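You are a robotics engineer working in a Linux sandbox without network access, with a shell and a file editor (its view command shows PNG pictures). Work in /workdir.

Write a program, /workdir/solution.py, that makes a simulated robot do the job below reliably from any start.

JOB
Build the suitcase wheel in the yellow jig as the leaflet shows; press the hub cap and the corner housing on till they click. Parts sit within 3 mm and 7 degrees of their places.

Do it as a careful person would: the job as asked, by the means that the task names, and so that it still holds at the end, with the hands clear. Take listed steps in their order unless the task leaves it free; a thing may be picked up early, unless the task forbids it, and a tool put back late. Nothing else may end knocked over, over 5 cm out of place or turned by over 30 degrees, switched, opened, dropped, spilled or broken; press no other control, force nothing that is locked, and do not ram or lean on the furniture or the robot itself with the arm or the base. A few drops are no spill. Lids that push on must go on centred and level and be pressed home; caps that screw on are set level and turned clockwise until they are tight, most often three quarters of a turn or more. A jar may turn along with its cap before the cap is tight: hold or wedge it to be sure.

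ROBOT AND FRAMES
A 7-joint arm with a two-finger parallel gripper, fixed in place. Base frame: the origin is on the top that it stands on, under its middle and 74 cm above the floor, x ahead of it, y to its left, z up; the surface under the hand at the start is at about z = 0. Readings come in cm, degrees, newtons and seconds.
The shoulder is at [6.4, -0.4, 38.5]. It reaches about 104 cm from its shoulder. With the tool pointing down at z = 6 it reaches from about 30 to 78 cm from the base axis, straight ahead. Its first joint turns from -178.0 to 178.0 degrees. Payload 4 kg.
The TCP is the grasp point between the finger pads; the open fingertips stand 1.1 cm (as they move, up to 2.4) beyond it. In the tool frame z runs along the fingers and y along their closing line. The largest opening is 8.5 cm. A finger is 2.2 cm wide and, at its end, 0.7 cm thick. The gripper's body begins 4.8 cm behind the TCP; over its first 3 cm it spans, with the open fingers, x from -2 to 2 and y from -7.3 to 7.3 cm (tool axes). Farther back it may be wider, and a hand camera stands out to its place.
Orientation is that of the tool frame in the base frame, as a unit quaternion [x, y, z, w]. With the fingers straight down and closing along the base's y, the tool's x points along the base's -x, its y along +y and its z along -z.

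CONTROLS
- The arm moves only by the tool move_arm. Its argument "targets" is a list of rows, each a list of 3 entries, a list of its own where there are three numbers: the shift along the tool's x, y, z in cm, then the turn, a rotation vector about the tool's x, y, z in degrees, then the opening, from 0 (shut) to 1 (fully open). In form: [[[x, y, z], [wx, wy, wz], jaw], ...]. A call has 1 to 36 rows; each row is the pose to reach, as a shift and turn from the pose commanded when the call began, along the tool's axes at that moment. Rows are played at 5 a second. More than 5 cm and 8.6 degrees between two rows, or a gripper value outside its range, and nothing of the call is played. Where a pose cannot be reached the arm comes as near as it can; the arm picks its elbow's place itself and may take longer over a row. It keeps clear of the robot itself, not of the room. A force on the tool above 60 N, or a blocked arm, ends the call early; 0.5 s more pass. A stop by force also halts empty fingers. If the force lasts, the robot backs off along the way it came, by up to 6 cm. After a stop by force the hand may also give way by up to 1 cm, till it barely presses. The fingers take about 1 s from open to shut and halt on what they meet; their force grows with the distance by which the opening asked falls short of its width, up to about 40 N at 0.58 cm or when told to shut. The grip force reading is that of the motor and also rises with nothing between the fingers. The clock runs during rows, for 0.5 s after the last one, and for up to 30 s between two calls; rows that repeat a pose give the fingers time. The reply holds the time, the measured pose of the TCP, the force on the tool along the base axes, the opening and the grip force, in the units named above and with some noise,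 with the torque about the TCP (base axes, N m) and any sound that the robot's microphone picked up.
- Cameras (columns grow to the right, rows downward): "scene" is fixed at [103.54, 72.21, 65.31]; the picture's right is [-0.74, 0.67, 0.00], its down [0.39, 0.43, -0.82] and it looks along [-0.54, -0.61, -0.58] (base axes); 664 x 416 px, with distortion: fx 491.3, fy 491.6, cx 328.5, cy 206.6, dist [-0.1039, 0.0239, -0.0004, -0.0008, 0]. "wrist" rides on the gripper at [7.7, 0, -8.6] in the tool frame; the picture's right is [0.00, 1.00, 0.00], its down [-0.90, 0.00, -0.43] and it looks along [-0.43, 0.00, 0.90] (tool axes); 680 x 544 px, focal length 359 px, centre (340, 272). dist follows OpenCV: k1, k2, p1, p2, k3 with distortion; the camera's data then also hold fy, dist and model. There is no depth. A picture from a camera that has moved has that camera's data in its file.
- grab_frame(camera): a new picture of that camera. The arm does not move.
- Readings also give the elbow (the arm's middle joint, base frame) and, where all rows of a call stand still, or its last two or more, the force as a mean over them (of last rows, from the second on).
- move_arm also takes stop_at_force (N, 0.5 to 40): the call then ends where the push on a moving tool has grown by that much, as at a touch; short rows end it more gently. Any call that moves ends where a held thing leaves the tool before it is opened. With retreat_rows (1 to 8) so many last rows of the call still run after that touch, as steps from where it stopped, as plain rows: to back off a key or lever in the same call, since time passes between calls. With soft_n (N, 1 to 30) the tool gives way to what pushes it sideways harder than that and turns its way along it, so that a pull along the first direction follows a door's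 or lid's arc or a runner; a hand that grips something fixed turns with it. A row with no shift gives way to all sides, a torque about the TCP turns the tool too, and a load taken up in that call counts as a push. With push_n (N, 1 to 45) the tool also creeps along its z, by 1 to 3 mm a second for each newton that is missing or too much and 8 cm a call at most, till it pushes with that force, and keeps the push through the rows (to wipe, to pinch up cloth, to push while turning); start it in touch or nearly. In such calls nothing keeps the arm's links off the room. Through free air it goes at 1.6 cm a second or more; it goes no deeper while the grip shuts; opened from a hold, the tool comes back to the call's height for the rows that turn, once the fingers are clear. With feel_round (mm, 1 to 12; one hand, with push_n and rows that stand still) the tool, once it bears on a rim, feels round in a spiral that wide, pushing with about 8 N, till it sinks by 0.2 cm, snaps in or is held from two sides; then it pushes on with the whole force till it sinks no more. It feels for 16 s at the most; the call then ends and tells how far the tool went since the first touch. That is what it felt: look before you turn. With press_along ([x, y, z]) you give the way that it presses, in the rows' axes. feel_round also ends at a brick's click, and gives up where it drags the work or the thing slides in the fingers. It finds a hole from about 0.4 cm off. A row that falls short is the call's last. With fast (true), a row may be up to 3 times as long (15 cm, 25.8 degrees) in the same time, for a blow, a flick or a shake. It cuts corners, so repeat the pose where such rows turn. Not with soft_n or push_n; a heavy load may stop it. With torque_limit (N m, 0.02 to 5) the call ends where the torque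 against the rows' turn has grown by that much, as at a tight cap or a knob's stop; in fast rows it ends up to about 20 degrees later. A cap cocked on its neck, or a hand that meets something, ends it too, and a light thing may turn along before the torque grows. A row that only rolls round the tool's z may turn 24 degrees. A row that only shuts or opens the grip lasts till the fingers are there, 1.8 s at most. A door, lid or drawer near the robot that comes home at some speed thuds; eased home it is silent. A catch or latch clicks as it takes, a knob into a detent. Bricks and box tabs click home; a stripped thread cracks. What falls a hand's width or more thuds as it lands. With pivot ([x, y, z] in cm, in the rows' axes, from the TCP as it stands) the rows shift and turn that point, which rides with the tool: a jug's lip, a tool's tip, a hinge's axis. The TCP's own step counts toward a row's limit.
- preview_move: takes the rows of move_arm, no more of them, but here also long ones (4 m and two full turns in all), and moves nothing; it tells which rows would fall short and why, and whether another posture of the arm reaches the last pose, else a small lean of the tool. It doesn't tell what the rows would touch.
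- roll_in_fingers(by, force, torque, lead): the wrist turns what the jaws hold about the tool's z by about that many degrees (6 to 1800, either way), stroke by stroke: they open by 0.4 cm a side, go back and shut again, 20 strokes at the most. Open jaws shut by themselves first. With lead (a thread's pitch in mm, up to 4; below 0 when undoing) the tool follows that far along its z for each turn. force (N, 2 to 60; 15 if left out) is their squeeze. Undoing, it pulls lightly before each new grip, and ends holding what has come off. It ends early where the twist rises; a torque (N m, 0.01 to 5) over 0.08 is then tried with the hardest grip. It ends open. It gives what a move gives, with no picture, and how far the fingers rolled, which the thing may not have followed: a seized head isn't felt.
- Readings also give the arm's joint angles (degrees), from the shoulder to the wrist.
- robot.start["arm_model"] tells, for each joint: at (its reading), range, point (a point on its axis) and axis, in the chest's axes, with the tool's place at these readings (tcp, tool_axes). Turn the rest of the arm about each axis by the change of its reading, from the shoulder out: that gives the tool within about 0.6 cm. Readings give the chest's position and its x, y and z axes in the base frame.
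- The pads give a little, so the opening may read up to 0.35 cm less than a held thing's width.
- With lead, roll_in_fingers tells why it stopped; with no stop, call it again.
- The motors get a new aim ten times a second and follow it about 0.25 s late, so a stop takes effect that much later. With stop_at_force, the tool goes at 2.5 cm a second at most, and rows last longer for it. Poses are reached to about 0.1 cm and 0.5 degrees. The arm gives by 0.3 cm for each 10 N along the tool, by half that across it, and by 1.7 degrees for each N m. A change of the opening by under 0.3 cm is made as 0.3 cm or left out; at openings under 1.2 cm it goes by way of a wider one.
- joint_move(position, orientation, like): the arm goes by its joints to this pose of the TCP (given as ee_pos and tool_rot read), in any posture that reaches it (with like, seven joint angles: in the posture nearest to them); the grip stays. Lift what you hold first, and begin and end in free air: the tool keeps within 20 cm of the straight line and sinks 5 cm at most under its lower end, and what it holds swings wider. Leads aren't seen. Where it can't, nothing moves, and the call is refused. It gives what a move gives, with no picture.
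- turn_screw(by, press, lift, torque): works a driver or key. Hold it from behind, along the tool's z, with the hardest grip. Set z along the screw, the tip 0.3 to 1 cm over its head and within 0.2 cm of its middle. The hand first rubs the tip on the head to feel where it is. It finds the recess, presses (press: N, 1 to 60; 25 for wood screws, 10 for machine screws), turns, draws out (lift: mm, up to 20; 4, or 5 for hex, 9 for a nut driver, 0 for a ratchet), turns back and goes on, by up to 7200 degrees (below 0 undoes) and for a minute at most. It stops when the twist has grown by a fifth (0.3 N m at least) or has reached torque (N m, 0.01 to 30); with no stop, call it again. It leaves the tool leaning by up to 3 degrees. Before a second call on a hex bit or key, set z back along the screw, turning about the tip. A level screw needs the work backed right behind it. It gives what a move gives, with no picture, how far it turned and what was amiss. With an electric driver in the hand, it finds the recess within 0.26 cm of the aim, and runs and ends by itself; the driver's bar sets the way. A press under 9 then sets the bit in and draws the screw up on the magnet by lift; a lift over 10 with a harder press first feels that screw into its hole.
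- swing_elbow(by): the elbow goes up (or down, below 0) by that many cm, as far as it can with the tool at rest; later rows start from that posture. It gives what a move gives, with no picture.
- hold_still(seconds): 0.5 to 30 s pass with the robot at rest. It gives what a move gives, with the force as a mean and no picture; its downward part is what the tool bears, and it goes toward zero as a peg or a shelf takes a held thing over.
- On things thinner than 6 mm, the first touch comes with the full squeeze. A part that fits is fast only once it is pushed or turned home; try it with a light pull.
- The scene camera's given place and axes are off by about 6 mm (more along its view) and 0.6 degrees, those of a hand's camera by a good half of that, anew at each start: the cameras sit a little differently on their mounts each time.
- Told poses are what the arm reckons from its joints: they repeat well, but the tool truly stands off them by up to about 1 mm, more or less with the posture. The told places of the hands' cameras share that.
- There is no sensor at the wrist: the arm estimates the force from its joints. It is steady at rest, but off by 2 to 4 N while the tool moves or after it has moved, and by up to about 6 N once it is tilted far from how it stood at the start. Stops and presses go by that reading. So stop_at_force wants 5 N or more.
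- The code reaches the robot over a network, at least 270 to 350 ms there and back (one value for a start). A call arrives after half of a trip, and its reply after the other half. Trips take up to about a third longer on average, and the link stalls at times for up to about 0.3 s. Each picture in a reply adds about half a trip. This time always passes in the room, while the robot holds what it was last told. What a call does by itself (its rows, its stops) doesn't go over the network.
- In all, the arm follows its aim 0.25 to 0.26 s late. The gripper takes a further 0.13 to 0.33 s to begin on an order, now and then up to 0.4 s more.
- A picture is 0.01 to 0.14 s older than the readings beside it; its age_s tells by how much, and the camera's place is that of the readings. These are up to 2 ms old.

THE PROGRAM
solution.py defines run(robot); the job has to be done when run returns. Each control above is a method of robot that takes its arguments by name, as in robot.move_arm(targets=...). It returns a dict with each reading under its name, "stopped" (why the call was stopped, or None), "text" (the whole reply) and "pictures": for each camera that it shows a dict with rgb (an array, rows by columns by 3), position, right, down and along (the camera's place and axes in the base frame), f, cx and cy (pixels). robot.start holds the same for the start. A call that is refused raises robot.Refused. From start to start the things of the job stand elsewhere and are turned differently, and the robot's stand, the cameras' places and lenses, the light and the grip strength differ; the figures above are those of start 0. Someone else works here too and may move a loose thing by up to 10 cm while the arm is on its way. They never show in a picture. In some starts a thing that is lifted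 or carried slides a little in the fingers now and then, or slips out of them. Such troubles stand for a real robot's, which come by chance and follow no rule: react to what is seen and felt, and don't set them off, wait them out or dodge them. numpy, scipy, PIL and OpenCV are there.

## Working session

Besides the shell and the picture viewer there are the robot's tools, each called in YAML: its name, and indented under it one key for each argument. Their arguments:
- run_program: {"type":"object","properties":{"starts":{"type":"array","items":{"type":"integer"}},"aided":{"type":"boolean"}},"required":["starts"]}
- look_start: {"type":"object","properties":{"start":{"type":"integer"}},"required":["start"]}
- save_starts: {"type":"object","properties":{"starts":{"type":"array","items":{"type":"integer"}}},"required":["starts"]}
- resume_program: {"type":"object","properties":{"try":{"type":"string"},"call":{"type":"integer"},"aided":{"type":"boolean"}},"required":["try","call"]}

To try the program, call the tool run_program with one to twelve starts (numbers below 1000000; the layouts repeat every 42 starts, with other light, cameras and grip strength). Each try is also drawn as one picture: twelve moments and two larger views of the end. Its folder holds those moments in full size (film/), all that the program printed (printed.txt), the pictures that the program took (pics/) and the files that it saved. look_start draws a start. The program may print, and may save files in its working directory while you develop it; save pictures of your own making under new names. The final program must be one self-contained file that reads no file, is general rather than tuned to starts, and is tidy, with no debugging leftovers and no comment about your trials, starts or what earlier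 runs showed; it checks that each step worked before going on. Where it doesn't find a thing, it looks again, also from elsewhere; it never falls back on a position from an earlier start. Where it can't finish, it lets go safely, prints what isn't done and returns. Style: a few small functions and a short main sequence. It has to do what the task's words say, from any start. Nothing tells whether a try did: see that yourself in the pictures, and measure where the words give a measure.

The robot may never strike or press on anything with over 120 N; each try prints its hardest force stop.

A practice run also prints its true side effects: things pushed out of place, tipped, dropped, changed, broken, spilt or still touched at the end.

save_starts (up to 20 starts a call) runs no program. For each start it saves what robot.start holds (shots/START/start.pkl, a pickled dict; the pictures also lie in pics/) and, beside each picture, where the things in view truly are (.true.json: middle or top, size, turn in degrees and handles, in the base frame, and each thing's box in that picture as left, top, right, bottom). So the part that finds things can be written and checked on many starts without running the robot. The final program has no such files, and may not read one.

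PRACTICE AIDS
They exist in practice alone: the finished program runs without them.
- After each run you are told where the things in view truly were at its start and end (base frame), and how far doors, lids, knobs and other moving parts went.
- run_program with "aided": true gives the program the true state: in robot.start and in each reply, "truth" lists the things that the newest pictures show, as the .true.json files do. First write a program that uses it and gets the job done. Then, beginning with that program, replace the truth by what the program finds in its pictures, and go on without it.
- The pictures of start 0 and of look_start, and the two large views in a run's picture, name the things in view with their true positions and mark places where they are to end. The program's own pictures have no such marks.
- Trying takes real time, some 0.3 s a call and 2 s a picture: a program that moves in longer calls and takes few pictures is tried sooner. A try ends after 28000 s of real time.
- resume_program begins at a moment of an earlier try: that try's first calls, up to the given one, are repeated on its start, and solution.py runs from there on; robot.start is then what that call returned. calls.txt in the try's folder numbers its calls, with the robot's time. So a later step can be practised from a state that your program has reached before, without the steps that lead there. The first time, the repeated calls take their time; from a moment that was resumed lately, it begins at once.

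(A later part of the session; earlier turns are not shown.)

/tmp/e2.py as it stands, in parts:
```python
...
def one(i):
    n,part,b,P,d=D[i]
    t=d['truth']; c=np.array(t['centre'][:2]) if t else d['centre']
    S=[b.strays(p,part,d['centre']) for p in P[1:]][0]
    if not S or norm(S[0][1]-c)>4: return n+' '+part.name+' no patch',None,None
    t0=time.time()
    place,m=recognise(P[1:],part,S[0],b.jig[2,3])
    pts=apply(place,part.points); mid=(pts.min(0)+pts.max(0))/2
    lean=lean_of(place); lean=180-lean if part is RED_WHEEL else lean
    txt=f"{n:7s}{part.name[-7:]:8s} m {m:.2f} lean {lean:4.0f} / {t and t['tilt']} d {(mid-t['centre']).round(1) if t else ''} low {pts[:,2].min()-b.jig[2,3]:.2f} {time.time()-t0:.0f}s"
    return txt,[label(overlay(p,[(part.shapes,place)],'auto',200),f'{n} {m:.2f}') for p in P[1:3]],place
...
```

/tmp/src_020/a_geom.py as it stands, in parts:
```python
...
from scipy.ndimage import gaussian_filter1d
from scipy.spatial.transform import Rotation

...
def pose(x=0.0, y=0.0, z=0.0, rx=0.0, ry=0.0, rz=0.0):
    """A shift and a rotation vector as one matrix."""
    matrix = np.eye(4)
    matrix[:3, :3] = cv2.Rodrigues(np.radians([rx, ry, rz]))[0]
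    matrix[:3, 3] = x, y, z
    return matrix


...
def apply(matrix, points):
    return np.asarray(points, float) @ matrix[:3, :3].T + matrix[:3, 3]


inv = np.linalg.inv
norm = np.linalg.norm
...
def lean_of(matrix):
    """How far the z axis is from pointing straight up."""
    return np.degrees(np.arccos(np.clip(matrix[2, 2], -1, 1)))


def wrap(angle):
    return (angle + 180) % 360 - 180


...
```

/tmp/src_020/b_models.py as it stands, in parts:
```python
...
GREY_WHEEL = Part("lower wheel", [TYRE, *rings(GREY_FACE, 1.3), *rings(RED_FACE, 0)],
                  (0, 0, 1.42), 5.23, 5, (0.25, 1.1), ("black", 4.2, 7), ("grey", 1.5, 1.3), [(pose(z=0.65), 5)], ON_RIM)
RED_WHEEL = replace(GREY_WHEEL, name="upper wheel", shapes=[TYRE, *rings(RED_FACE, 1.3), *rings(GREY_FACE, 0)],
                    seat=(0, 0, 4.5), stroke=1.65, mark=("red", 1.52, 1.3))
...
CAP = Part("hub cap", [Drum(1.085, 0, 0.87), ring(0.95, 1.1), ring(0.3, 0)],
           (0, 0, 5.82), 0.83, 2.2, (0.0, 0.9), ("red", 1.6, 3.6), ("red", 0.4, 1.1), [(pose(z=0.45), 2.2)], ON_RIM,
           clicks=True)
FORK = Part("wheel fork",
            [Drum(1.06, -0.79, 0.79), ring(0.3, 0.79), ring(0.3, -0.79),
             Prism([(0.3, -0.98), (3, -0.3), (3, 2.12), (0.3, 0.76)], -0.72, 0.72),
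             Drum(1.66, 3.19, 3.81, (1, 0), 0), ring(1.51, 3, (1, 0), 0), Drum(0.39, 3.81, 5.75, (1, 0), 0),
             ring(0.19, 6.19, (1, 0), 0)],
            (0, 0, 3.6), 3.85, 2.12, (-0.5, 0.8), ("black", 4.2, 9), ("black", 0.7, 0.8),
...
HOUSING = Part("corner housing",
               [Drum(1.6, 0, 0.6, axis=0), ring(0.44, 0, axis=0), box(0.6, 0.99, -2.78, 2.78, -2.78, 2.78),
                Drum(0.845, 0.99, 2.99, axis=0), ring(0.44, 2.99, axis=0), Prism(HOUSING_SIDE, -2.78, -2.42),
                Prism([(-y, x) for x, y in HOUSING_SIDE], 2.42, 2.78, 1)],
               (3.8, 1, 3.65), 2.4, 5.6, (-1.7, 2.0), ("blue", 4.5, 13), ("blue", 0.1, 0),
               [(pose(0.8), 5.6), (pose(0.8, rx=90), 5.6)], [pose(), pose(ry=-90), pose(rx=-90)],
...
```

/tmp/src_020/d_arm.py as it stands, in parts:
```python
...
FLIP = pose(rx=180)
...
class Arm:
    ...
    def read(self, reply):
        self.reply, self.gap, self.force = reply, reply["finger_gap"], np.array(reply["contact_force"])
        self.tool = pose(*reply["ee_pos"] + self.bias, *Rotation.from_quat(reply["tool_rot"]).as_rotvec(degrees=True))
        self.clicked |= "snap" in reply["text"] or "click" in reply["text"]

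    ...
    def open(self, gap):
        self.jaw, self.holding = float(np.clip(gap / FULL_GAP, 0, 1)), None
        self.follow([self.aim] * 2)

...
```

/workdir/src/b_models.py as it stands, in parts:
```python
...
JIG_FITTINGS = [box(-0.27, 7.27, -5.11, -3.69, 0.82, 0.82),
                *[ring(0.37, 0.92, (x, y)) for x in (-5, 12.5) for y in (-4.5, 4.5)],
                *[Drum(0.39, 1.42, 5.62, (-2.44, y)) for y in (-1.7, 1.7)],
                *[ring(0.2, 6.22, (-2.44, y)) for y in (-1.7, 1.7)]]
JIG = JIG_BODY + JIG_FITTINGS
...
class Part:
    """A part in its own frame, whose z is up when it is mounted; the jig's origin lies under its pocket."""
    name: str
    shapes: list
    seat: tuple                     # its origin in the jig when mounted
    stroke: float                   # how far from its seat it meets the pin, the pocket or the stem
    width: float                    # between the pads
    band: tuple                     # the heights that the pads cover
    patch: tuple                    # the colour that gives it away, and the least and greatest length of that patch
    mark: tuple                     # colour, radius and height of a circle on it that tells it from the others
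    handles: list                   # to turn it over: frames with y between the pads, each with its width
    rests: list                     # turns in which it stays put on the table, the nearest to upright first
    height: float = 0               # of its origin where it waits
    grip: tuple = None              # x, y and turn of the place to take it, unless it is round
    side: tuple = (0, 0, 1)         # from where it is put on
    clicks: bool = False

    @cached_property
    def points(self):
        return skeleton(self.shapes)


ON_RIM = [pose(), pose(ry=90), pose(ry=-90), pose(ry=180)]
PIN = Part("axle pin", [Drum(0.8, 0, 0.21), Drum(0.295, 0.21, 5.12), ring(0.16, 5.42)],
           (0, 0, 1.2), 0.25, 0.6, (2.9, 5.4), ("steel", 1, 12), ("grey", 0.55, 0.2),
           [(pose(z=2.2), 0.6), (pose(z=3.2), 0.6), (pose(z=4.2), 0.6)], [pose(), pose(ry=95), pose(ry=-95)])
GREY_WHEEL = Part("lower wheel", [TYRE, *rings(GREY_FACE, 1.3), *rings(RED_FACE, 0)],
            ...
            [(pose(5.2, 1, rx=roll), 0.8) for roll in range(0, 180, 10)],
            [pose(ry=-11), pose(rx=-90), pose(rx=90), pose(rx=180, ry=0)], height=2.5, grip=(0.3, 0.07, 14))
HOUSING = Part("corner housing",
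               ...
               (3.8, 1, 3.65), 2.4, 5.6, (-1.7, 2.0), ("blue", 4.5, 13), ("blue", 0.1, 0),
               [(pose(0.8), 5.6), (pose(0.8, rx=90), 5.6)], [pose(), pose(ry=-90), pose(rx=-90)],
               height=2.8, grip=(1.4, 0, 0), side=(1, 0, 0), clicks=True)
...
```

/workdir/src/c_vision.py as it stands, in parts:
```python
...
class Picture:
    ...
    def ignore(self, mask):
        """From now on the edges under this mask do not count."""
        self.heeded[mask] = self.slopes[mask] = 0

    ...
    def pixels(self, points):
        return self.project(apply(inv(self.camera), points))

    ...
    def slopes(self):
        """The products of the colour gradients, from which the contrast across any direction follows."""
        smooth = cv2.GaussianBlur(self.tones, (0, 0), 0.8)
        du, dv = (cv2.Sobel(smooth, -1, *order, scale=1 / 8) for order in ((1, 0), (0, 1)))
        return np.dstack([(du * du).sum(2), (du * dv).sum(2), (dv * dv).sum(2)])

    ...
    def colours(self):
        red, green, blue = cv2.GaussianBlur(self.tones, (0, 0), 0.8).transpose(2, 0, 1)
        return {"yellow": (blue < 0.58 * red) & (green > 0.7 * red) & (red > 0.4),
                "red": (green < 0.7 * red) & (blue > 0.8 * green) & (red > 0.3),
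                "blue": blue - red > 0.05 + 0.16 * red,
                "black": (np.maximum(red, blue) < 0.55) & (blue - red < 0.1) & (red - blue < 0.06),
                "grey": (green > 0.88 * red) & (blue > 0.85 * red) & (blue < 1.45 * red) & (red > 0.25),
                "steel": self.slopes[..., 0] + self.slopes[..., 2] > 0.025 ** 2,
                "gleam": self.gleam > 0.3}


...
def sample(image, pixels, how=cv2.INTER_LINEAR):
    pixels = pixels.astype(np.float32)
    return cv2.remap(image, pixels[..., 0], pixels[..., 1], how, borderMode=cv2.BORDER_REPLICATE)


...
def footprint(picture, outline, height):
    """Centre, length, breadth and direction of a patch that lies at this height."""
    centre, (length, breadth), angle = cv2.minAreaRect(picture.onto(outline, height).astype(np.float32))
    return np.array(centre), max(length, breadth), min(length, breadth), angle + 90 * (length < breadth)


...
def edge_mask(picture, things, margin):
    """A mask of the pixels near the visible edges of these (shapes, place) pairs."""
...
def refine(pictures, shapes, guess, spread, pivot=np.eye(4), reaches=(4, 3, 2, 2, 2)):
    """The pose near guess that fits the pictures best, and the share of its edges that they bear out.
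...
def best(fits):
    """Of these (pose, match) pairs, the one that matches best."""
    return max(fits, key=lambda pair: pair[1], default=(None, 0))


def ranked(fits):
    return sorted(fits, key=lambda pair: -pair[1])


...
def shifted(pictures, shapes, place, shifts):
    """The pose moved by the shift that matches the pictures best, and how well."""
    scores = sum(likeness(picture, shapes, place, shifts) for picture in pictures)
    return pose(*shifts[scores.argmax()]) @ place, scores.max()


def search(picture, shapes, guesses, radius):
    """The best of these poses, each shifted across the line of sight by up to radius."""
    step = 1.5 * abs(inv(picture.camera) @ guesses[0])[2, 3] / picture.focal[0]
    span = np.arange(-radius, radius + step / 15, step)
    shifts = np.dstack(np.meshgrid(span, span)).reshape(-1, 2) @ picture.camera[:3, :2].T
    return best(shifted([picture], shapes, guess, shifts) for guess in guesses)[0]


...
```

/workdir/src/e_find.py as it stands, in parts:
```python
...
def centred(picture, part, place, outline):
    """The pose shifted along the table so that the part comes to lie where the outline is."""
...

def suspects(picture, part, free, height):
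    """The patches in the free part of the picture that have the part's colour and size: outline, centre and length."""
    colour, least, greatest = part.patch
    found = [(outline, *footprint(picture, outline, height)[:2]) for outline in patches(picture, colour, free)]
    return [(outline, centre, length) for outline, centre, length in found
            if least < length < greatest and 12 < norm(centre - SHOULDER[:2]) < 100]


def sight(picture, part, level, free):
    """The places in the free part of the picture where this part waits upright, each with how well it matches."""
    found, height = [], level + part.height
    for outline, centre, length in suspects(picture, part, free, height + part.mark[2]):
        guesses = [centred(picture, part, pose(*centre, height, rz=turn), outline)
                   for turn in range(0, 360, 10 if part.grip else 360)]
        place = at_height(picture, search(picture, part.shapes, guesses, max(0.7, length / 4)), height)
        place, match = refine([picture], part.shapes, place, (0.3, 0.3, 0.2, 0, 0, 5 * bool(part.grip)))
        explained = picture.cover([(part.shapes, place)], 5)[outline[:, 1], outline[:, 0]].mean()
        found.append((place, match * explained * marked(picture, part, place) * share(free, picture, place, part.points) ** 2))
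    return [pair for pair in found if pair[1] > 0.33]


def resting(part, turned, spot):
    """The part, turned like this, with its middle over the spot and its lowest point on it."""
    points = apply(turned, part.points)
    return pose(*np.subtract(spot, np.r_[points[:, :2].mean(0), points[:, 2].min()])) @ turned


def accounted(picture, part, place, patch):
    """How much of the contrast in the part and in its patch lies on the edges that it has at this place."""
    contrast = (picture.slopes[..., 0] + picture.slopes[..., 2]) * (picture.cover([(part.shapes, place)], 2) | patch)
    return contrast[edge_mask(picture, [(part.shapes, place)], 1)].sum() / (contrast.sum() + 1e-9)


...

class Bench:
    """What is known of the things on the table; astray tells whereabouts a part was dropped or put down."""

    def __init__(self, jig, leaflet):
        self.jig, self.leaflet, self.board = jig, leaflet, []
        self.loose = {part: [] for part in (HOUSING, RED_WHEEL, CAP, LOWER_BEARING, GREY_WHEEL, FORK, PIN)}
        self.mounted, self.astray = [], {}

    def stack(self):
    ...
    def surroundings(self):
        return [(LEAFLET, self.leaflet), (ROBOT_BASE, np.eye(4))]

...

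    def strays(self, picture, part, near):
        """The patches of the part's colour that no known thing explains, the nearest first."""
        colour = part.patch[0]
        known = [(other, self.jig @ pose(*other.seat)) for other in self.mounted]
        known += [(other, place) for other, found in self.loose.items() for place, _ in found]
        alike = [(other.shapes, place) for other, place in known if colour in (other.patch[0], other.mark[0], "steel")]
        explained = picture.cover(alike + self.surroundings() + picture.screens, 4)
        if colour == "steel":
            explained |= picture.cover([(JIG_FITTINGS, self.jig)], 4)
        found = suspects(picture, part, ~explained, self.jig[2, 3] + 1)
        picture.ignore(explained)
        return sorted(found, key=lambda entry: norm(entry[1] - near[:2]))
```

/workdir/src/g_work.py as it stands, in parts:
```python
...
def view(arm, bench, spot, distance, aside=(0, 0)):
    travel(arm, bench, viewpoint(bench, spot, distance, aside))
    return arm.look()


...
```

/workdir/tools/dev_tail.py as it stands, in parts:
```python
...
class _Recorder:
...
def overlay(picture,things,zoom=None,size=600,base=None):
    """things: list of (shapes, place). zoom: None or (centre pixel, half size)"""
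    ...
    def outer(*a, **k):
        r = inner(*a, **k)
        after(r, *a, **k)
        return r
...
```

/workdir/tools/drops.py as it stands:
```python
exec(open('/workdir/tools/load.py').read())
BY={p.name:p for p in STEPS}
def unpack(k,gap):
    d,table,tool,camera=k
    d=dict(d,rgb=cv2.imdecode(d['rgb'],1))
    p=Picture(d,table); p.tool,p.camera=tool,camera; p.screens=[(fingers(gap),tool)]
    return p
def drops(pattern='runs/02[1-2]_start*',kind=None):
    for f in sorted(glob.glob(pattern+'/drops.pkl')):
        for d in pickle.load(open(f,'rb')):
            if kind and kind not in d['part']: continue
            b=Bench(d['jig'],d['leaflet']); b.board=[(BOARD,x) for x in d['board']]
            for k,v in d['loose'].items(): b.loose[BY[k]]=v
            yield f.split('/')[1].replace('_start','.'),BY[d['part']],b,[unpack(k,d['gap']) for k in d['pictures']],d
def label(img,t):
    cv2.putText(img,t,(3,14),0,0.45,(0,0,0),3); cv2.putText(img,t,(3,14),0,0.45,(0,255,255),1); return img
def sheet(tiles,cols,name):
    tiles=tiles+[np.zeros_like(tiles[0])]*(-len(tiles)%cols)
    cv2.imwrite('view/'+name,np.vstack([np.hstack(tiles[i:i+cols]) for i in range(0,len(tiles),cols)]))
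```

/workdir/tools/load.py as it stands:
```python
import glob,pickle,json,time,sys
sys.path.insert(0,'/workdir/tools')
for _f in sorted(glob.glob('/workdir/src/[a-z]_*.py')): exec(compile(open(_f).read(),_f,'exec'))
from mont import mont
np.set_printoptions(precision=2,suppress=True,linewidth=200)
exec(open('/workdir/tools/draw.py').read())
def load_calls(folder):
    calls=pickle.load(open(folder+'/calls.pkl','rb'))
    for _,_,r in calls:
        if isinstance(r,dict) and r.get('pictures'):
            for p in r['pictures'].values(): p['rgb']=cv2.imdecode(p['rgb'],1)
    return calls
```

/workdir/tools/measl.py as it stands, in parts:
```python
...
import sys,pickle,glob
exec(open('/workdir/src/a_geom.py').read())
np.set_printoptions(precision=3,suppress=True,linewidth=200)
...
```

```bash
cd /workdir; python - <<'E'
p='src/a_geom.py'; s=open(p).read()
s=s.replace('''def wrap(angle):''','''def righting(up):
    """The least turn that makes this direction point up."""
    axis = np.cross(up, (0, 0, 1)) + (0, 1e-9, 0)
    return pose(0, 0, 0, *axis / norm(axis) * np.degrees(np.arccos(up[2] / norm(up))))


def wrap(angle):''')
s=s.replace('from scipy.spatial.transform','from scipy.optimize import minimize\nfrom scipy.spatial.transform')
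open(p,'w').write(s)
p='src/b_models.py'; s=open(p).read()
s=s.replace("    rests: list                     # turns in which it stays put on the table, the nearest to upright first","    rests: list                     # the directions in it that point up when it lies still, from upright on")
s=s.replace("ON_RIM = [pose(), pose(ry=90), pose(ry=-90), pose(ry=180)]","ON_RIM = [(0, 0, 1), (1, 0, 0), (-1, 0, 0), (0, 0, -1)]")
s=s.replace("[pose(), pose(ry=95), pose(ry=-95)])","[(0, 0, 1), (1, 0, -0.1), (-1, 0, -0.1)])")
s=s.replace("[pose(ry=-11), pose(rx=-90), pose(rx=90), pose(rx=180, ry=0)]","[(0.19, 0.06, 0.98), (-0.11, 0.99, 0), (0.42, -0.91, 0), (0.19, 0.06, -0.98)]")
s=s.replace("[pose(), pose(ry=-90), pose(rx=-90)]","[(0, 0, 1), (1, 0, 0), (0, -1, 0)]")
open(p,'w').write(s)
p='src/c_vision.py'; s=open(p).read()
s=s.replace('"gleam": self.gleam > 0.3','"gleam": self.gleam > 0.2')
open(p,'w').write(s)
p='src/e_find.py'; s=open(p).read()
a=s.index('def accounted('); b=s.index('class Bench')
s=s[:a]+'''def filled(picture, outline):
    return cv2.fillPoly(np.zeros(picture.tones.shape[:2], np.uint8), [outline], 1) > 0


def overlap(picture, part, place, patch):
    cover = picture.cover([(part.shapes, place)], 0)
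    return np.count_nonzero(cover & patch) / np.count_nonzero(cover | patch)


def accounted(picture, part, place, patch):
    """How much of the contrast in the part and in its patch lies on the edges that it has at this place."""
    contrast = (picture.slopes[..., 0] + picture.slopes[..., 2]) * (picture.cover([(part.shapes, place)], 2) | patch)
    return contrast[edge_mask(picture, [(part.shapes, place)], 1)].sum() / (contrast.sum() + 1e-9)


def recognise(pictures, part, suspect, level):
    """The pose, whichever way up, in which the part best explains a patch of the first picture, and how well."""
    (outline, centre, length), first = suspect, pictures[0]
    patch, middle = filled(first, outline), pose(*part.points.mean(0))
    turns = [pose(rz=turn) @ righting(up) for up in part.rests for turn in range(0, 360, 10)]
    turns += [pose(0, 0, 0, *turn) for turn in Rotation.random(3000 if part.grip else 200, 0).as_rotvec(degrees=True)]
    guesses = [centred(first, part, resting(part, turn, (*centre, level)), outline) for turn in turns]
    guesses.sort(key=lambda place: -overlap(first, part, place, patch))

    def fit(views, place, tilt=10):
        place, match = refine(views, part.shapes, place, (0.5, 0.5, 0.5, tilt, tilt, 10 * bool(part.grip)), middle,
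                              (7, 5, 4, 3, 2, 2))
        return place, match * accounted(first, part, place, patch)

    def ray(place):
        return np.outer(np.arange(-0.06, 0.2, 0.004), (first.camera - place @ middle)[:3, 3])

    slack = 0.6 + abs(np.ptp(part.points, axis=0).max() - length) / 2
    fits = ranked(fit([first], search(first, part.shapes, [place], slack)) for place in guesses[:300])
    place, match = best(fit(pictures, shifted(pictures, part.shapes, place, ray(place))[0]) for place, _ in fits[:60])
    level_place, level_match = fit(pictures, place @ middle @ inv(righting(place[2, :3])) @ inv(middle), 0)
    return (level_place, level_match) if lean_of(place) < 12 and level_match > 0.85 * match else (place, match)


def lying_pin(pictures, suspect, level):
    """The pose of a pin that lies down, found by the gleam along its shaft, and how clear that is."""
    outline, first = suspect[0], pictures[0]
    shaft = [(-0.15, y, z) for y in (0, -0.6, 0.6) for z in np.linspace(-2.4, 2.4, 20)]
    points, weights = shaft + [(0, 0, z) for z in (-3.3, -3, 3, 3.3)], np.repeat([1, -0.3, -1], [20, 40, 4]) / 20

    def rod(x):
        return pose(*x[:3], rz=20 * x[3]) @ pose(ry=90 + 20 * x[4])

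    def dullness(x):
        return -np.mean([sample(view.gleam, view.pixels(apply(rod(x), points))[None]) @ weights for view in pictures])

    prints = [(footprint(first, outline, level + height), level + height) for height in (0.6, 1.3, 2.2, 3.2)]
    starts = [np.r_[centre, height, angle / 20, 0] for (centre, _, _, angle), height in prints]
    fits = [minimize(dullness, start, method="Nelder-Mead", options={"initial_simplex": start + 0.4 * np.eye(6, 5)})
            for start in starts]
    place, shine = best((rod(fit.x), -fit.fun) for fit in fits)
    along = np.outer(np.arange(-0.5, 0.5, 0.05), place[:3, 2])
    return best(shifted(pictures, PIN.shapes[:1], place @ end @ pose(z=-2.7), along) for end in (pose(), FLIP))[0], shine


'''+s[b:]
a=s.index('    def strays(')
s=s[:a]+'''    def strays(self, picture, part, near):
        """The patches of the part's colour that no known thing explains, the nearest first."""
        colour = "gleam" if part is PIN else part.patch[0]
        known = [(other, self.jig @ pose(*other.seat)) for other in self.mounted]
        known += [(other, place) for other, found in self.loose.items() for place, _ in found]
        alike = [(other.shapes, place) for other, place in known if colour in (other.patch[0], other.mark[0], "gleam")]
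        fittings = [(JIG_FITTINGS if part is PIN else JIG_FITTINGS[:1], self.jig)]
        explained = picture.cover(alike + fittings + self.surroundings() + picture.screens, 4)
        found = suspects(picture, part, colour, ~explained, self.jig[2, 3] + 1)
        picture.ignore(explained | edge_mask(picture, [(JIG, self.jig)] + self.board, 2) & ~picture.colours[colour])
        return sorted(found, key=lambda suspect: norm(suspect[1] - near[:2]))
'''
s=s.replace('def suspects(picture, part, free, height):','def suspects(picture, part, colour, free, height):')
s=s.replace('''    colour, least, greatest = part.patch
''','''    _, least, greatest = part.patch
''')
s=s.replace('suspects(picture, part, free, height + part.mark[2])','suspects(picture, part, part.patch[0], free, height + part.mark[2])')
open(p,'w').write(s)
E
python - <<'E'
s=open('/tmp/e2.py').read()
s=s.replace("    pts=apply","    if part is PIN:\n        p2,m2=lying_pin(P[1:],S[0],b.jig[2,3])\n        if m2-0.35>m: place,m=p2,m2\n    pts=apply")
open('/tmp/e2.py','w').write(s)
E
export OMP_NUM_THREADS=1 OPENBLAS_NUM_THREADS=1; time python /tmp/e2.py all
```

```text
021.0  bearing  m 0.73 lean    0 / None d  low -0.00 5s
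021.11 bearing  m 0.65 lean    0 / 0 d [-0.2  0.  -0. ] low 1.40 6s
021.12 bearing  m 0.75 lean    0 / 180 d [ 0.2 -0.  -0. ] low -0.13 5s
021.14 bearing  m 0.82 lean    0 / 180 d [-0.1 -0.1 -0. ] low 0.00 6s
021.4  bearing  m 0.77 lean    0 / 0 d [-0.3 -0.1  0. ] low 0.03 5s
021.11 el fork  m 0.14 lean   86 / 73 d [-0.4  0.5 -1.1] low -0.75 15s
021.12 el fork  m 0.29 lean   13 / 79 d [0.3 0.  0.2] low 1.32 15s
021.14 el fork  m 0.16 lean  104 / 72 d [-0.2  0.3 -0.2] low -0.71 15s
021.3  el fork  m 0.41 lean   89 / 96 d [0.1 0.  0.1] low -0.01 16s
021.4  el fork  m 0.32 lean   11 / 79 d [-0.4 -0.1  0.2] low 0.12 13s
021.5  el fork  m 0.18 lean   99 / 87 d [-0.  -0.1  0.1] low 1.64 14s
021.6  el fork  m 0.26 lean  168 / 79 d [-0.4  0.2  0.2] low -0.07 13s
021.8  el fork  m 0.38 lean  167 / 78 d [-0.4 -0.   0.1] low 0.02 14s
021.9  el fork  m 0.40 lean   90 / 96 d [-0.3  0.4  0.1] low 0.09 14s
021.0 wheel fork no patch
021.13 housing  m 0.50 lean   87 / 3 d [-0.   0.2 -0.1] low -0.03 20s
021.6  housing  m 0.49 lean   90 / 4 d [-0.1  0.1 -0. ] low -0.18 17s
021.9  housing  m 0.29 lean   90 / 0 d [-0.   0.2 -0.2] low -0.15 19s
021.0  hub cap  m 0.62 lean    0 / None d  low 0.00 5s
021.11 hub cap  m 0.63 lean  179 / 180 d [-0.1  0.   0.1] low 0.11 5s
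021.12 hub cap  m 0.64 lean    0 / 0 d [ 0.2  0.1 -0.1] low -0.17 5s
021.13 hub cap  m 0.66 lean  179 / 180 d [-0.   0.1 -0. ] low 0.82 5s
021.15 hub cap  m 0.51 lean    0 / 0 d [-0.   0.1 -0.1] low 0.07 5s
021.5  hub cap  m 0.67 lean    0 / 0 d [-0.1  0.  -0.1] low -0.07 5s
021.6  hub cap  m 0.67 lean    0 / 0 d [-0.1  0.1 -0.1] low -0.15 4s
021.8  hub cap  m 0.61 lean    0 / 0 d [-0.1 -0.2 -0.2] low -0.07 5s
021.9  hub cap  m 0.21 lean   96 / 90 d [-0.   0.3 -0.1] low 1.10 5s
021.3 lower bearing no patch
021.13 r wheel  m 0.67 lean    0 / 0 d [ 0.   0.2 -0.1] low -0.02 10s
021.15 r wheel  m 0.61 lean    0 / 0 d [ 0.1  0.2 -0.1] low 0.10 11s
021.0  xle pin  m 0.86 lean   99 / 96 d [-0.4  0.1  0. ] low -0.29 6s
021.11 xle pin  m 0.64 lean  111 / 105 d [ 0.2 -0.2  0.2] low -0.27 6s
021.12 xle pin  m 0.84 lean   97 / 96 d [ 0.  -0.2  0.2] low -0.17 6s
021.13 xle pin  m 0.97 lean  111 / 106 d [0.  0.  0.5] low 0.86 6s
021.14 xle pin  m 0.68 lean    0 / 0 d [-0.1 -0.1  0.1] low 1.20 7s
021.15 xle pin  m 0.97 lean   90 / 90 d [-0.  0. -0.] low 0.40 6s
021.3  xle pin  m 0.50 lean    0 / 0 d [0.  0.1 0.1] low 1.47 7s
021.4  xle pin  m 0.95 lean   94 / 90 d [ 0.  -0.   0.3] low 1.75 6s
021.5  xle pin  m 0.93 lean   98 / 96 d [ 0.1 -0.   0.3] low -0.00 6s
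021.6  xle pin  m 0.73 lean   99 / 96 d [-0.2 -0.1  0.1] low -0.35 6s
021.8  xle pin  m 0.85 lean   97 / 96 d [-0.1 -0.1  0.2] low 0.02 5s
021.9  xle pin  m 0.97 lean   94 / 90 d [-0.4  0.2  0.3] low 0.68 6s
real	3m3.298s
user	5m56.279s
sys	0m1.955s
```

```bash
cd /workdir; python - <<'E'
p='src/e_find.py'; s=open(p).read()
s=s.replace('''        fittings = [(JIG_FITTINGS if part is PIN else JIG_FITTINGS[:1], self.jig)]
        explained = picture.cover(alike + fittings + self.surroundings() + picture.screens, 4)
''','''        fittings = [(JIG_FITTINGS, self.jig)] * (part is PIN)
        explained = picture.cover(alike + fittings + self.surroundings() + picture.screens, 4)
''')
s=s.replace('''        picture.ignore(explained | edge_mask(picture, [(JIG, self.jig)] + self.board, 2) & ~picture.colours[colour])
''','''        picture.ignore(explained | edge_mask(picture, [(JIG, self.jig)] * (part is PIN), 2))
''')
open(p,'w').write(s)
E
cat > /tmp/p2.py <<'E'
def recognise(pictures, part, suspect, level):
    (outline, centre, length), first = suspect, pictures[0]
    patch, middle = filled(first, outline), pose(*part.points.mean(0))
    turns = [pose(rz=turn) @ righting(up) for up in part.rests for turn in range(0, 360, 10)]
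    turns += [pose(0, 0, 0, *turn) for turn in Rotation.random(3000 if part.grip else 200, 0).as_rotvec(degrees=True)]
    guesses = [centred(first, part, resting(part, turn, (*centre, level)), outline) for turn in turns]
    guesses.sort(key=lambda place: -overlap(first, part, place, patch))

    def fit(views, place, tilt=10):
        place, match = refine(views, part.shapes, place, (0.5, 0.5, 0.5, tilt, tilt, 10 * bool(part.grip)), middle,
                              (7, 5, 4, 3, 2, 2))
        return place, match * accounted(first, part, place, patch)

    def ray(place):
        return np.outer(np.arange(-0.06, 0.2, 0.004), (first.camera - place @ middle)[:3, 3])

    slack = 0.6 + abs(np.ptp(part.points, axis=0).max() - length) / 2
    fits = [fit([first], search(first, part.shapes, [place], slack)) for place in guesses[:300]]
    order=np.argsort([-f[1] for f in fits])
    F=[(fit(pictures, shifted(pictures, part.shapes, fits[i][0], ray(fits[i][0]))[0]),k,i) for k,i in enumerate(order[:150])]
    F.sort(key=lambda f:-f[0][1])
    out=[]
    for (pl,m),k,i in F[:12]:
        fill=np.mean([np.mean(p.colours[part.patch[0]][p.cover([(part.shapes,pl)],0)]) for p in pictures])
        out.append(f"{m:.2f}/{overlap(first,part,pl,patch):.2f}/{fill:.2f}/k{k}i{i}/{lean_of(pl):.0f}")
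    print(' '.join(out[:7]))
    return F[0][0]
E
export OMP_NUM_THREADS=1 OPENBLAS_NUM_THREADS=1; time python /tmp/e2.py fork /tmp/p2.py
```

```text
021.11 el fork  m 0.31 lean   90 / 73 d [0.  0.3 0. ] low 0.88 21s
021.12 el fork  m 0.29 lean   13 / 79 d [0.3 0.  0.2] low 1.32 20s
021.14 el fork  m 0.16 lean   83 / 72 d [ 0.1  1.3 -0.7] low -0.87 21s
021.3  el fork  m 0.41 lean   89 / 96 d [0.1 0.  0.1] low -0.01 22s
021.4  el fork  m 0.32 lean   11 / 79 d [-0.4 -0.1  0.2] low 0.12 20s
021.5  el fork  m 0.21 lean  102 / 87 d [-0.  -0.1  0.1] low 1.67 21s
021.6  el fork  m 0.26 lean  168 / 79 d [-0.4  0.2  0.2] low -0.07 21s
021.8  el fork  m 0.38 lean  167 / 78 d [-0.4 -0.   0.1] low 0.02 22s
021.9  el fork  m 0.40 lean   90 / 96 d [-0.3  0.4  0.1] low 0.09 20s
021.0 wheel fork no patch
real	1m45.485s
user	3m8.837s
sys	0m0.580s
```

View /workdir/view/a.jpg

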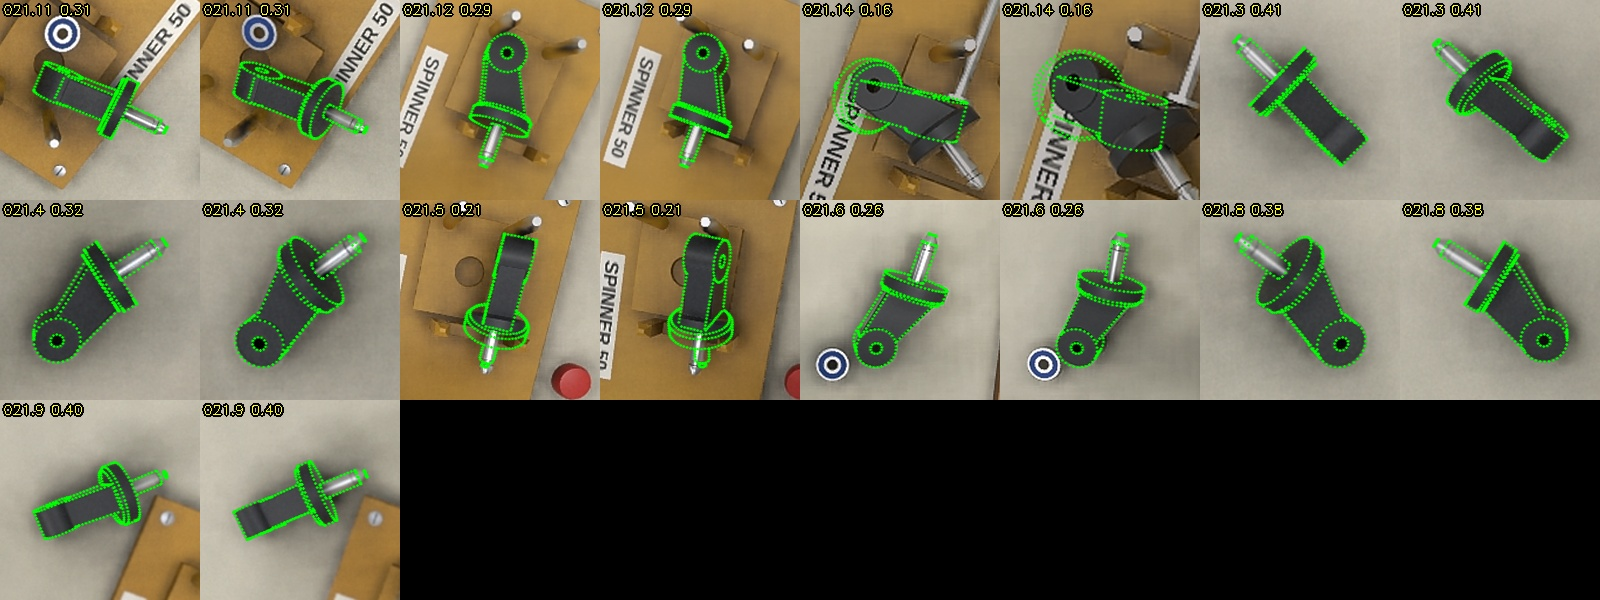

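```bash
cd /workdir; cat > /tmp/e5.py <<'E'
exec(open('tools/drops.py').read())
exec(open('/tmp/p2.py').read())
T=[]
for n,part,b,P,d in drops():
    if (n,part) not in(('021.14',FORK),('021.5',FORK),('021.9',HOUSING),('021.9',CAP)): continue
    S=[b.strays(p,part,d['centre']) for p in P[1:]][0]
    place,m=recognise(P[1:],part,S[0],b.jig[2,3])
    p=P[1]; z=(p.pixels(np.array([d['truth']['centre']]))[0],70)
    T+=[overlay(q,[(part.shapes,place)],(q.pixels(np.array([d['truth']['centre']]))[0],70),300) for q in P[1:]]
    p.tones=np.dstack([filled(p,S[0][0])*1.0,p.colours[part.patch[0]]*1.0,p.gleam]); T.append(overlay(p,[],z,300))
sheet(T,4,'a.jpg')
E
python /tmp/e5.py
```

```text
0.16/0.62/0.69/k4i97/83 0.15/0.76/0.80/k1i12/1 0.15/0.72/0.78/k6i76/9 0.15/0.76/0.79/k3i14/2 0.15/0.66/0.73/k9i242/98 0.15/0.64/0.71/k7i139/78 0.14/0.14/0.22/k11i64/53
0.21/0.65/0.63/k1i28/102 0.18/0.59/0.64/k5i13/130 0.17/0.58/0.67/k6i53/88 0.16/0.56/0.61/k39i7/91 0.16/0.60/0.58/k3i4/106 0.16/0.63/0.59/k4i153/107 0.16/0.66/0.64/k2i187/76
0.29/0.93/0.94/k0i0/90 0.22/0.83/0.86/k3i2/90 0.22/0.83/0.86/k4i4/90 0.21/0.94/0.92/k1i1/90 0.19/0.79/0.82/k7i108/96 0.19/0.83/0.86/k8i8/90 0.19/0.93/0.93/k40i7/90
0.29/0.51/0.62/k65i29/77 0.29/0.51/0.62/k11i89/77 0.28/0.51/0.63/k8i71/77 0.28/0.51/0.62/k22i180/77 0.28/0.51/0.62/k28i234/77 0.28/0.67/0.60/k0i17/85 0.28/0.68/0.60/k6i1/85
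```

View /workdir/view/a.jpg

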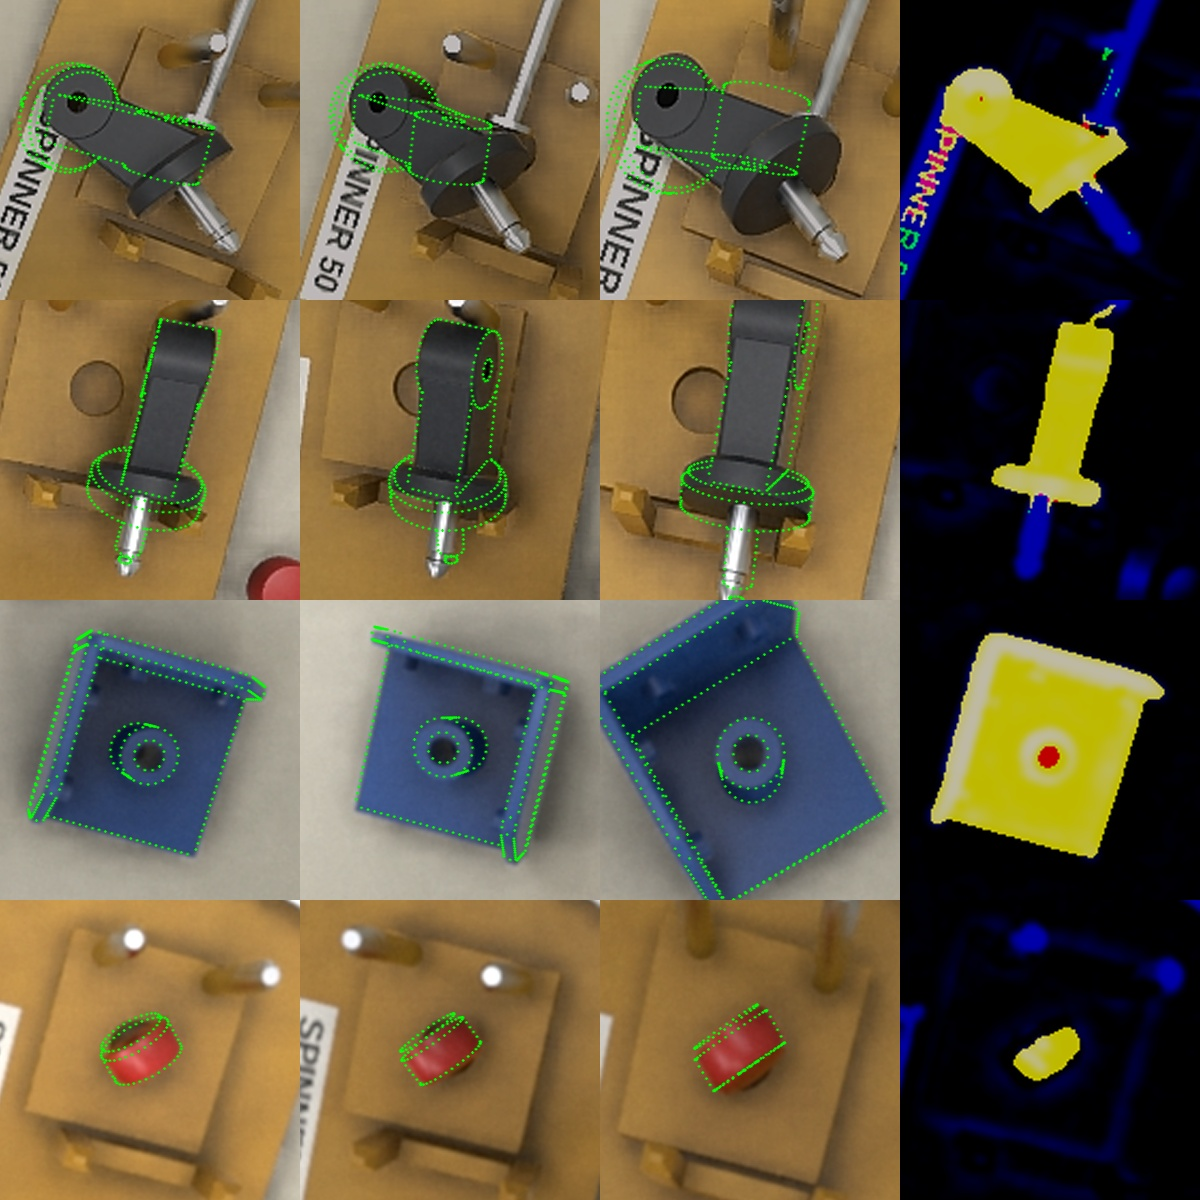

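```bash
cd /workdir; cat > /tmp/p2.py <<'E'
def recognise(pictures, part, suspect, level):
    (outline, centre, length), first = suspect, pictures[0]
    patch, middle = filled(first, outline), pose(*part.points.mean(0))
    patch = cv2.morphologyEx(patch.astype(np.uint8), cv2.MORPH_OPEN, np.ones((5,5),np.uint8))>0
    body = replace(part, shapes=part.shapes[:-2]) if part is FORK else part
    turns = [pose(rz=turn) @ righting(up) for up in part.rests for turn in range(0, 360, 10)]
    turns += [pose(0, 0, 0, *turn) for turn in Rotation.random(6000 if part.grip else 200, 0).as_rotvec(degrees=True)]
    guesses = [centred(first, body, resting(part, turn, (*centre, level)), outline) for turn in turns]
    guesses.sort(key=lambda place: -overlap(first, body, place, patch))

    def fit(views, place, tilt=10):
        place, match = refine(views, part.shapes, place, (0.5, 0.5, 0.5, tilt, tilt, 10 * bool(part.grip)), middle,
                              (7, 5, 4, 3, 2, 2))
        return place, match * accounted(first, part, place, patch)*overlap(first, body, place, patch)

    def ray(place):
        return np.outer(np.arange(-0.06, 0.2, 0.004), (first.camera - place @ middle)[:3, 3])

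    slack = 0.6 + abs(np.ptp(body.points, axis=0).max() - length) / 2
    fits = [fit([first], search(first, part.shapes, [place], slack)) for place in guesses[:300]]
    order=np.argsort([-f[1] for f in fits])
    F=[(fit(pictures, shifted(pictures, part.shapes, fits[i][0], ray(fits[i][0]))[0]),k,i) for k,i in enumerate(order[:100])]
    F.sort(key=lambda f:-f[0][1])
    out=[]
    for (pl,m),k,i in F[:12]:
        fill=np.mean([np.mean(p.colours[part.patch[0]][p.cover([(body.shapes,pl)],0)]) for p in pictures])
        out.append(f"{m:.2f}/{overlap(first,body,pl,patch):.2f}/{fill:.2f}/k{k}i{i}/{lean_of(pl):.0f}")
    print(' '.join(out[:6]),flush=True)
    return F[0][0]
E
python /tmp/e5.py
```

```text
0.17/0.80/0.82/k1i233/19 0.15/0.81/0.85/k36i173/11 0.15/0.83/0.86/k2i182/6 0.14/0.77/0.84/k4i149/9 0.14/0.75/0.78/k67i195/25 0.13/0.79/0.84/k5i170/10
0.20/0.80/0.77/k29i11/84 0.20/0.81/0.77/k26i2/83 0.20/0.81/0.77/k12i17/83 0.20/0.81/0.77/k32i15/84 0.19/0.82/0.77/k11i0/82 0.19/0.81/0.77/k16i3/82
0.27/0.93/0.94/k0i0/90 0.20/0.94/0.92/k1i1/90 0.18/0.83/0.86/k4i2/90 0.18/0.83/0.86/k9i4/90 0.18/0.93/0.93/k44i9/90 0.16/0.82/0.86/k16i10/90
0.19/0.66/0.60/k6i1/85 0.18/0.65/0.60/k3i22/85 0.18/0.65/0.60/k1i8/85 0.18/0.67/0.61/k2i7/85 0.18/0.65/0.61/k9i28/85 0.18/0.65/0.61/k20i33/85
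```

```bash
cd /workdir; python - <<'E'
p='src/e_find.py'; s=open(p).read()
a=s.index('def filled('); b=s.index('def lying_pin')
s=s[:a]+'''def overlap(picture, shapes, place, patch):
    cover = picture.cover([(shapes, place)], 0)
    return np.count_nonzero(cover & patch) / (np.count_nonzero(cover | patch) + 1)


def accounted(picture, shapes, place, patch):
    """How much of the contrast in the shapes and in the patch lies on the edges that they have at this place."""
    contrast = (picture.slopes[..., 0] + picture.slopes[..., 2]) * (picture.cover([(shapes, place)], 2) | patch)
    return contrast[edge_mask(picture, [(shapes, place)], 1)].sum() / (contrast.sum() + 1e-9)


def recognise(pictures, part, outline, level):
    """The pose, whichever way up, in which the part best explains a patch of the first picture, and how well."""
    first, middle = pictures[0], pose(*part.points.mean(0))
    painted = replace(part, shapes=part.shapes[:-2]) if part is FORK else part
    patch = cv2.fillPoly(np.zeros(first.tones.shape[:2], np.uint8), [outline], 1)
    patch = cv2.morphologyEx(patch, cv2.MORPH_OPEN, np.ones((5, 5), np.uint8)) > 0
    outline = np.argwhere(patch)[:, ::-1] if patch.any() else outline
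    centre = footprint(first, outline, level + 1)[0]

    def fit(views, place, tilt=10):
        spread = 0.5, 0.5, 0.5, tilt, tilt, 10 * bool(part.grip)
        place, match = refine(views, part.shapes, place, spread, middle, (7, 5, 4, 3, 2, 2))
        return place, match * accounted(first, part.shapes, place, patch) * overlap(first, painted.shapes, place, patch)

    def deepened(place):
        ray = np.outer(np.arange(-0.06, 0.2, 0.004), (first.camera - place @ middle)[:3, 3])
        return shifted(pictures, part.shapes, place, ray)[0]

    turns = [pose(rz=turn) @ righting(up) for up in part.rests for turn in range(0, 360, 10)]
    turns += [pose(0, 0, 0, *turn) for turn in Rotation.random(6000 if part.grip else 200, 0).as_rotvec(degrees=True)]
    guesses = [centred(first, painted, resting(part, turn, (*centre, level)), outline) for turn in turns]
    guesses.sort(key=lambda place: -overlap(first, painted.shapes, place, patch))
    fits = ranked(fit([first], search(first, part.shapes, [place], 0.8)) for place in guesses[:300])
    place, match = best(fit(pictures, deepened(place)) for place, _ in fits[:60])
    upright, as_upright = fit(pictures, place @ middle @ inv(righting(place[2, :3])) @ inv(middle), 0)
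    return (upright, as_upright) if lean_of(place) < 12 and as_upright > 0.85 * match else (place, match)


'''+s[b:]
s=s.replace('''def lying_pin(pictures, suspect, level):''','''def lying_pin(pictures, outline, level):''').replace("    outline, first = suspect[0], pictures[0]\n","").replace("(footprint(first, outline, level + height), level + height)","(footprint(pictures[0], outline, level + height), level + height)")
open(p,'w').write(s)
E
sed -i 's/part,S\[0\],/part,S[0][0],/; s/lying_pin(P\[1:\],S\[0\],/lying_pin(P[1:],S[0][0],/' /tmp/e2.py
cat > /tmp/e6.py <<'E'
exec(open('tools/drops.py').read())
cv2.setNumThreads(1)
from multiprocessing import Pool
D=list(drops())
def one(i):
    n,part,b,P,d=D[i]; out=[]
    t=d['truth']; c=np.array(t['centre'][:2]) if t else d['centre']
    if part is PIN: b.loose={k:[] for k in b.loose}
    for kind in {PIN:[PIN],FORK:[GREY_WHEEL,FORK],GREY_WHEEL:[FORK],RED_WHEEL:[FORK,CAP]}.get(part,[]):
        S=[b.strays(p,kind,d['centre']) for p in P[1:]][0]
        for o,ce,l in [s for s in S if (norm(s[1]-c)>3.5 or kind is not part) and norm(s[1]-c)<13][:2]:
            m=recognise(P[1:],kind,o,b.jig[2,3])[1]
            out.append(f"{n} {kind.name[-5:]} on {apply(inv(b.jig),[*ce,0])[:2].round()} d{norm(ce-c):.0f} m {m:.2f}"+(f" lying {lying_pin(P[1:],o,b.jig[2,3])[1]:.2f}" if kind is PIN else ""))
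    return out
with Pool(2) as pool: R=pool.map(one,range(len(D)),1)
print('\n'.join(sum(R,[])))
E
export OMP_NUM_THREADS=1 OPENBLAS_NUM_THREADS=1; python /tmp/e2.py all | cut -c1-62; python /tmp/e6.py
```

```text
021.0  bearing  m 0.53 lean    0 / None d  low 0.00 6s
021.11 bearing  m 0.51 lean    0 / 0 d [-0.2  0.  -0. ] low 1.
021.12 bearing  m 0.53 lean    0 / 180 d [ 0.2 -0.  -0. ] low 
021.14 bearing  m 0.52 lean    0 / 180 d [-0.1 -0.1 -0. ] low 
021.3  bearing  m 0.48 lean    0 / 0 d [0.  0.1 0. ] low 0.74 
021.4  bearing  m 0.56 lean    0 / 0 d [-0.3 -0.1  0. ] low 0.
021.11 el fork  m 0.25 lean   90 / 73 d [0.  0.3 0. ] low 0.87
021.12 el fork  m 0.23 lean   13 / 79 d [0.3 0.  0.2] low 1.33
021.14 el fork  m 0.21 lean   22 / 72 d [-0.2  0.1 -0.1] low 0
021.3  el fork  m 0.36 lean   89 / 96 d [0.1 0.  0.1] low -0.0
021.4  el fork  m 0.24 lean   12 / 79 d [-0.4 -0.1  0.2] low 0
021.5  el fork  m 0.21 lean   75 / 87 d [-0.1 -0.4  0. ] low 1
021.6  el fork  m 0.26 lean  167 / 79 d [-0.4  0.2  0.2] low -
021.8  el fork  m 0.35 lean  167 / 78 d [-0.4 -0.   0.1] low 0
021.9  el fork  m 0.34 lean   90 / 96 d [-0.3  0.4  0.1] low 0
021.0 wheel fork no patch
021.13 housing  m 0.50 lean   87 / 3 d [-0.   0.2 -0.1] low -0
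021.6  housing  m 0.42 lean   90 / 4 d [-0.1  0.1 -0. ] low -0
021.9  housing  m 0.27 lean   90 / 0 d [-0.   0.2 -0.2] low -0
021.0  hub cap  m 0.56 lean    0 / None d  low 0.00 6s
021.11 hub cap  m 0.57 lean  178 / 180 d [-0.1  0.   0.1] low 
021.12 hub cap  m 0.59 lean    0 / 0 d [ 0.2  0.1 -0.1] low -0
021.13 hub cap  m 0.60 lean  178 / 180 d [-0.   0.1  0. ] low 
021.15 hub cap  m 0.42 lean    0 / 0 d [-0.   0.1 -0.1] low 0.
021.5  hub cap  m 0.62 lean    0 / 0 d [-0.1  0.  -0.1] low -0
021.6  hub cap  m 0.61 lean    0 / 0 d [-0.1  0.1 -0.1] low -0
021.8  hub cap  m 0.55 lean    0 / 0 d [-0.1 -0.2 -0.2] low -0
021.9  hub cap  m 0.18 lean   85 / 90 d [-0.1  0.1  0. ] low 1
021.13 r wheel  m 0.65 lean    0 / 0 d [ 0.   0.2 -0.1] low -0
021.15 r wheel  m 0.60 lean    0 / 0 d [ 0.1  0.2 -0.1] low 0.
021.0  xle pin  m 0.86 lean   99 / 96 d [-0.4  0.1  0. ] low -
021.11 xle pin  m 0.64 lean  111 / 105 d [ 0.2 -0.2  0.1] low 
021.12 xle pin  m 0.84 lean   97 / 96 d [ 0.  -0.2  0.2] low -
021.13 xle pin  m 0.97 lean  111 / 106 d [0.  0.  0.5] low 0.8
021.14 xle pin  m 0.29 lean    0 / 0 d [-0.1 -0.1  0. ] low 1.
021.15 xle pin  m 0.97 lean   90 / 90 d [-0.  0. -0.] low 0.40
021.3  xle pin  m 0.36 lean    0 / 0 d [0.  0.1 0.2] low 1.48 
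021.4  xle pin  m 0.95 lean   94 / 90 d [ 0.  -0.   0.3] low 1
021.5  xle pin  m 0.93 lean   98 / 96 d [ 0.1 -0.   0.3] low -
021.6  xle pin  m 0.73 lean   99 / 96 d [-0.2 -0.1  0.1] low -
021.8  xle pin  m 0.85 lean   97 / 96 d [-0.1 -0.1  0.2] low 0
021.9  xle pin  m 0.97 lean   94 / 90 d [-0.4  0.2  0.3] low 0
021.11 e pin on [-3.  0.] d6 m 0.00 lying 0.26
021.11 e pin on [1. 3.] d6 m 0.01 lying 0.25
021.11 wheel on [-1. -3.] d1 m 0.10
021.12 wheel on [ 0. -0.] d1 m 0.10
021.13 e pin on [ 3. -2.] d4 m 0.01 lying 0.24
021.13 e pin on [ 0. -0.] d6 m 0.00 lying 0.14
021.13  fork on [-13.  -2.] d0 m 0.09
021.14 e pin on [8. 6.] d10 m 0.01 lying 0.26
021.14 wheel on [ 1. -2.] d1 m 0.06
021.15 e pin on [-5. 18.] d4 m 0.07 lying 0.64
021.15 e pin on [-9. 15.] d7 m 0.06 lying 0.28
021.15  fork on [-13.  -9.] d0 m 0.10
021.3 e pin on [3. 0.] d4 m 0.01 lying 0.26
021.3 wheel on [-15.  -5.] d1 m 0.10
021.4 e pin on [-0.  3.] d4 m 0.00 lying 0.18
021.4 wheel on [-19.  19.] d1 m 0.09
021.5 e pin on [-12.  -7.] d7 m 0.04 lying 0.26
021.5 e pin on [  1. -18.] d10 m 0.24 lying 0.67
021.5 wheel on [0. 2.] d1 m 0.13
021.6 wheel on [-12.   2.] d1 m 0.09
021.8 e pin on [ 8. 20.] d8 m 0.00 lying 0.20
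021.8 e pin on [-6. 10.] d8 m 0.05 lying 0.32
021.8 wheel on [-12.  -9.] d1 m 0.08
021.9 e pin on [-2.  3.] d4 m 0.00 lying 0.20
021.9 e pin on [-3. -0.] d4 m 0.01 lying 0.26
```

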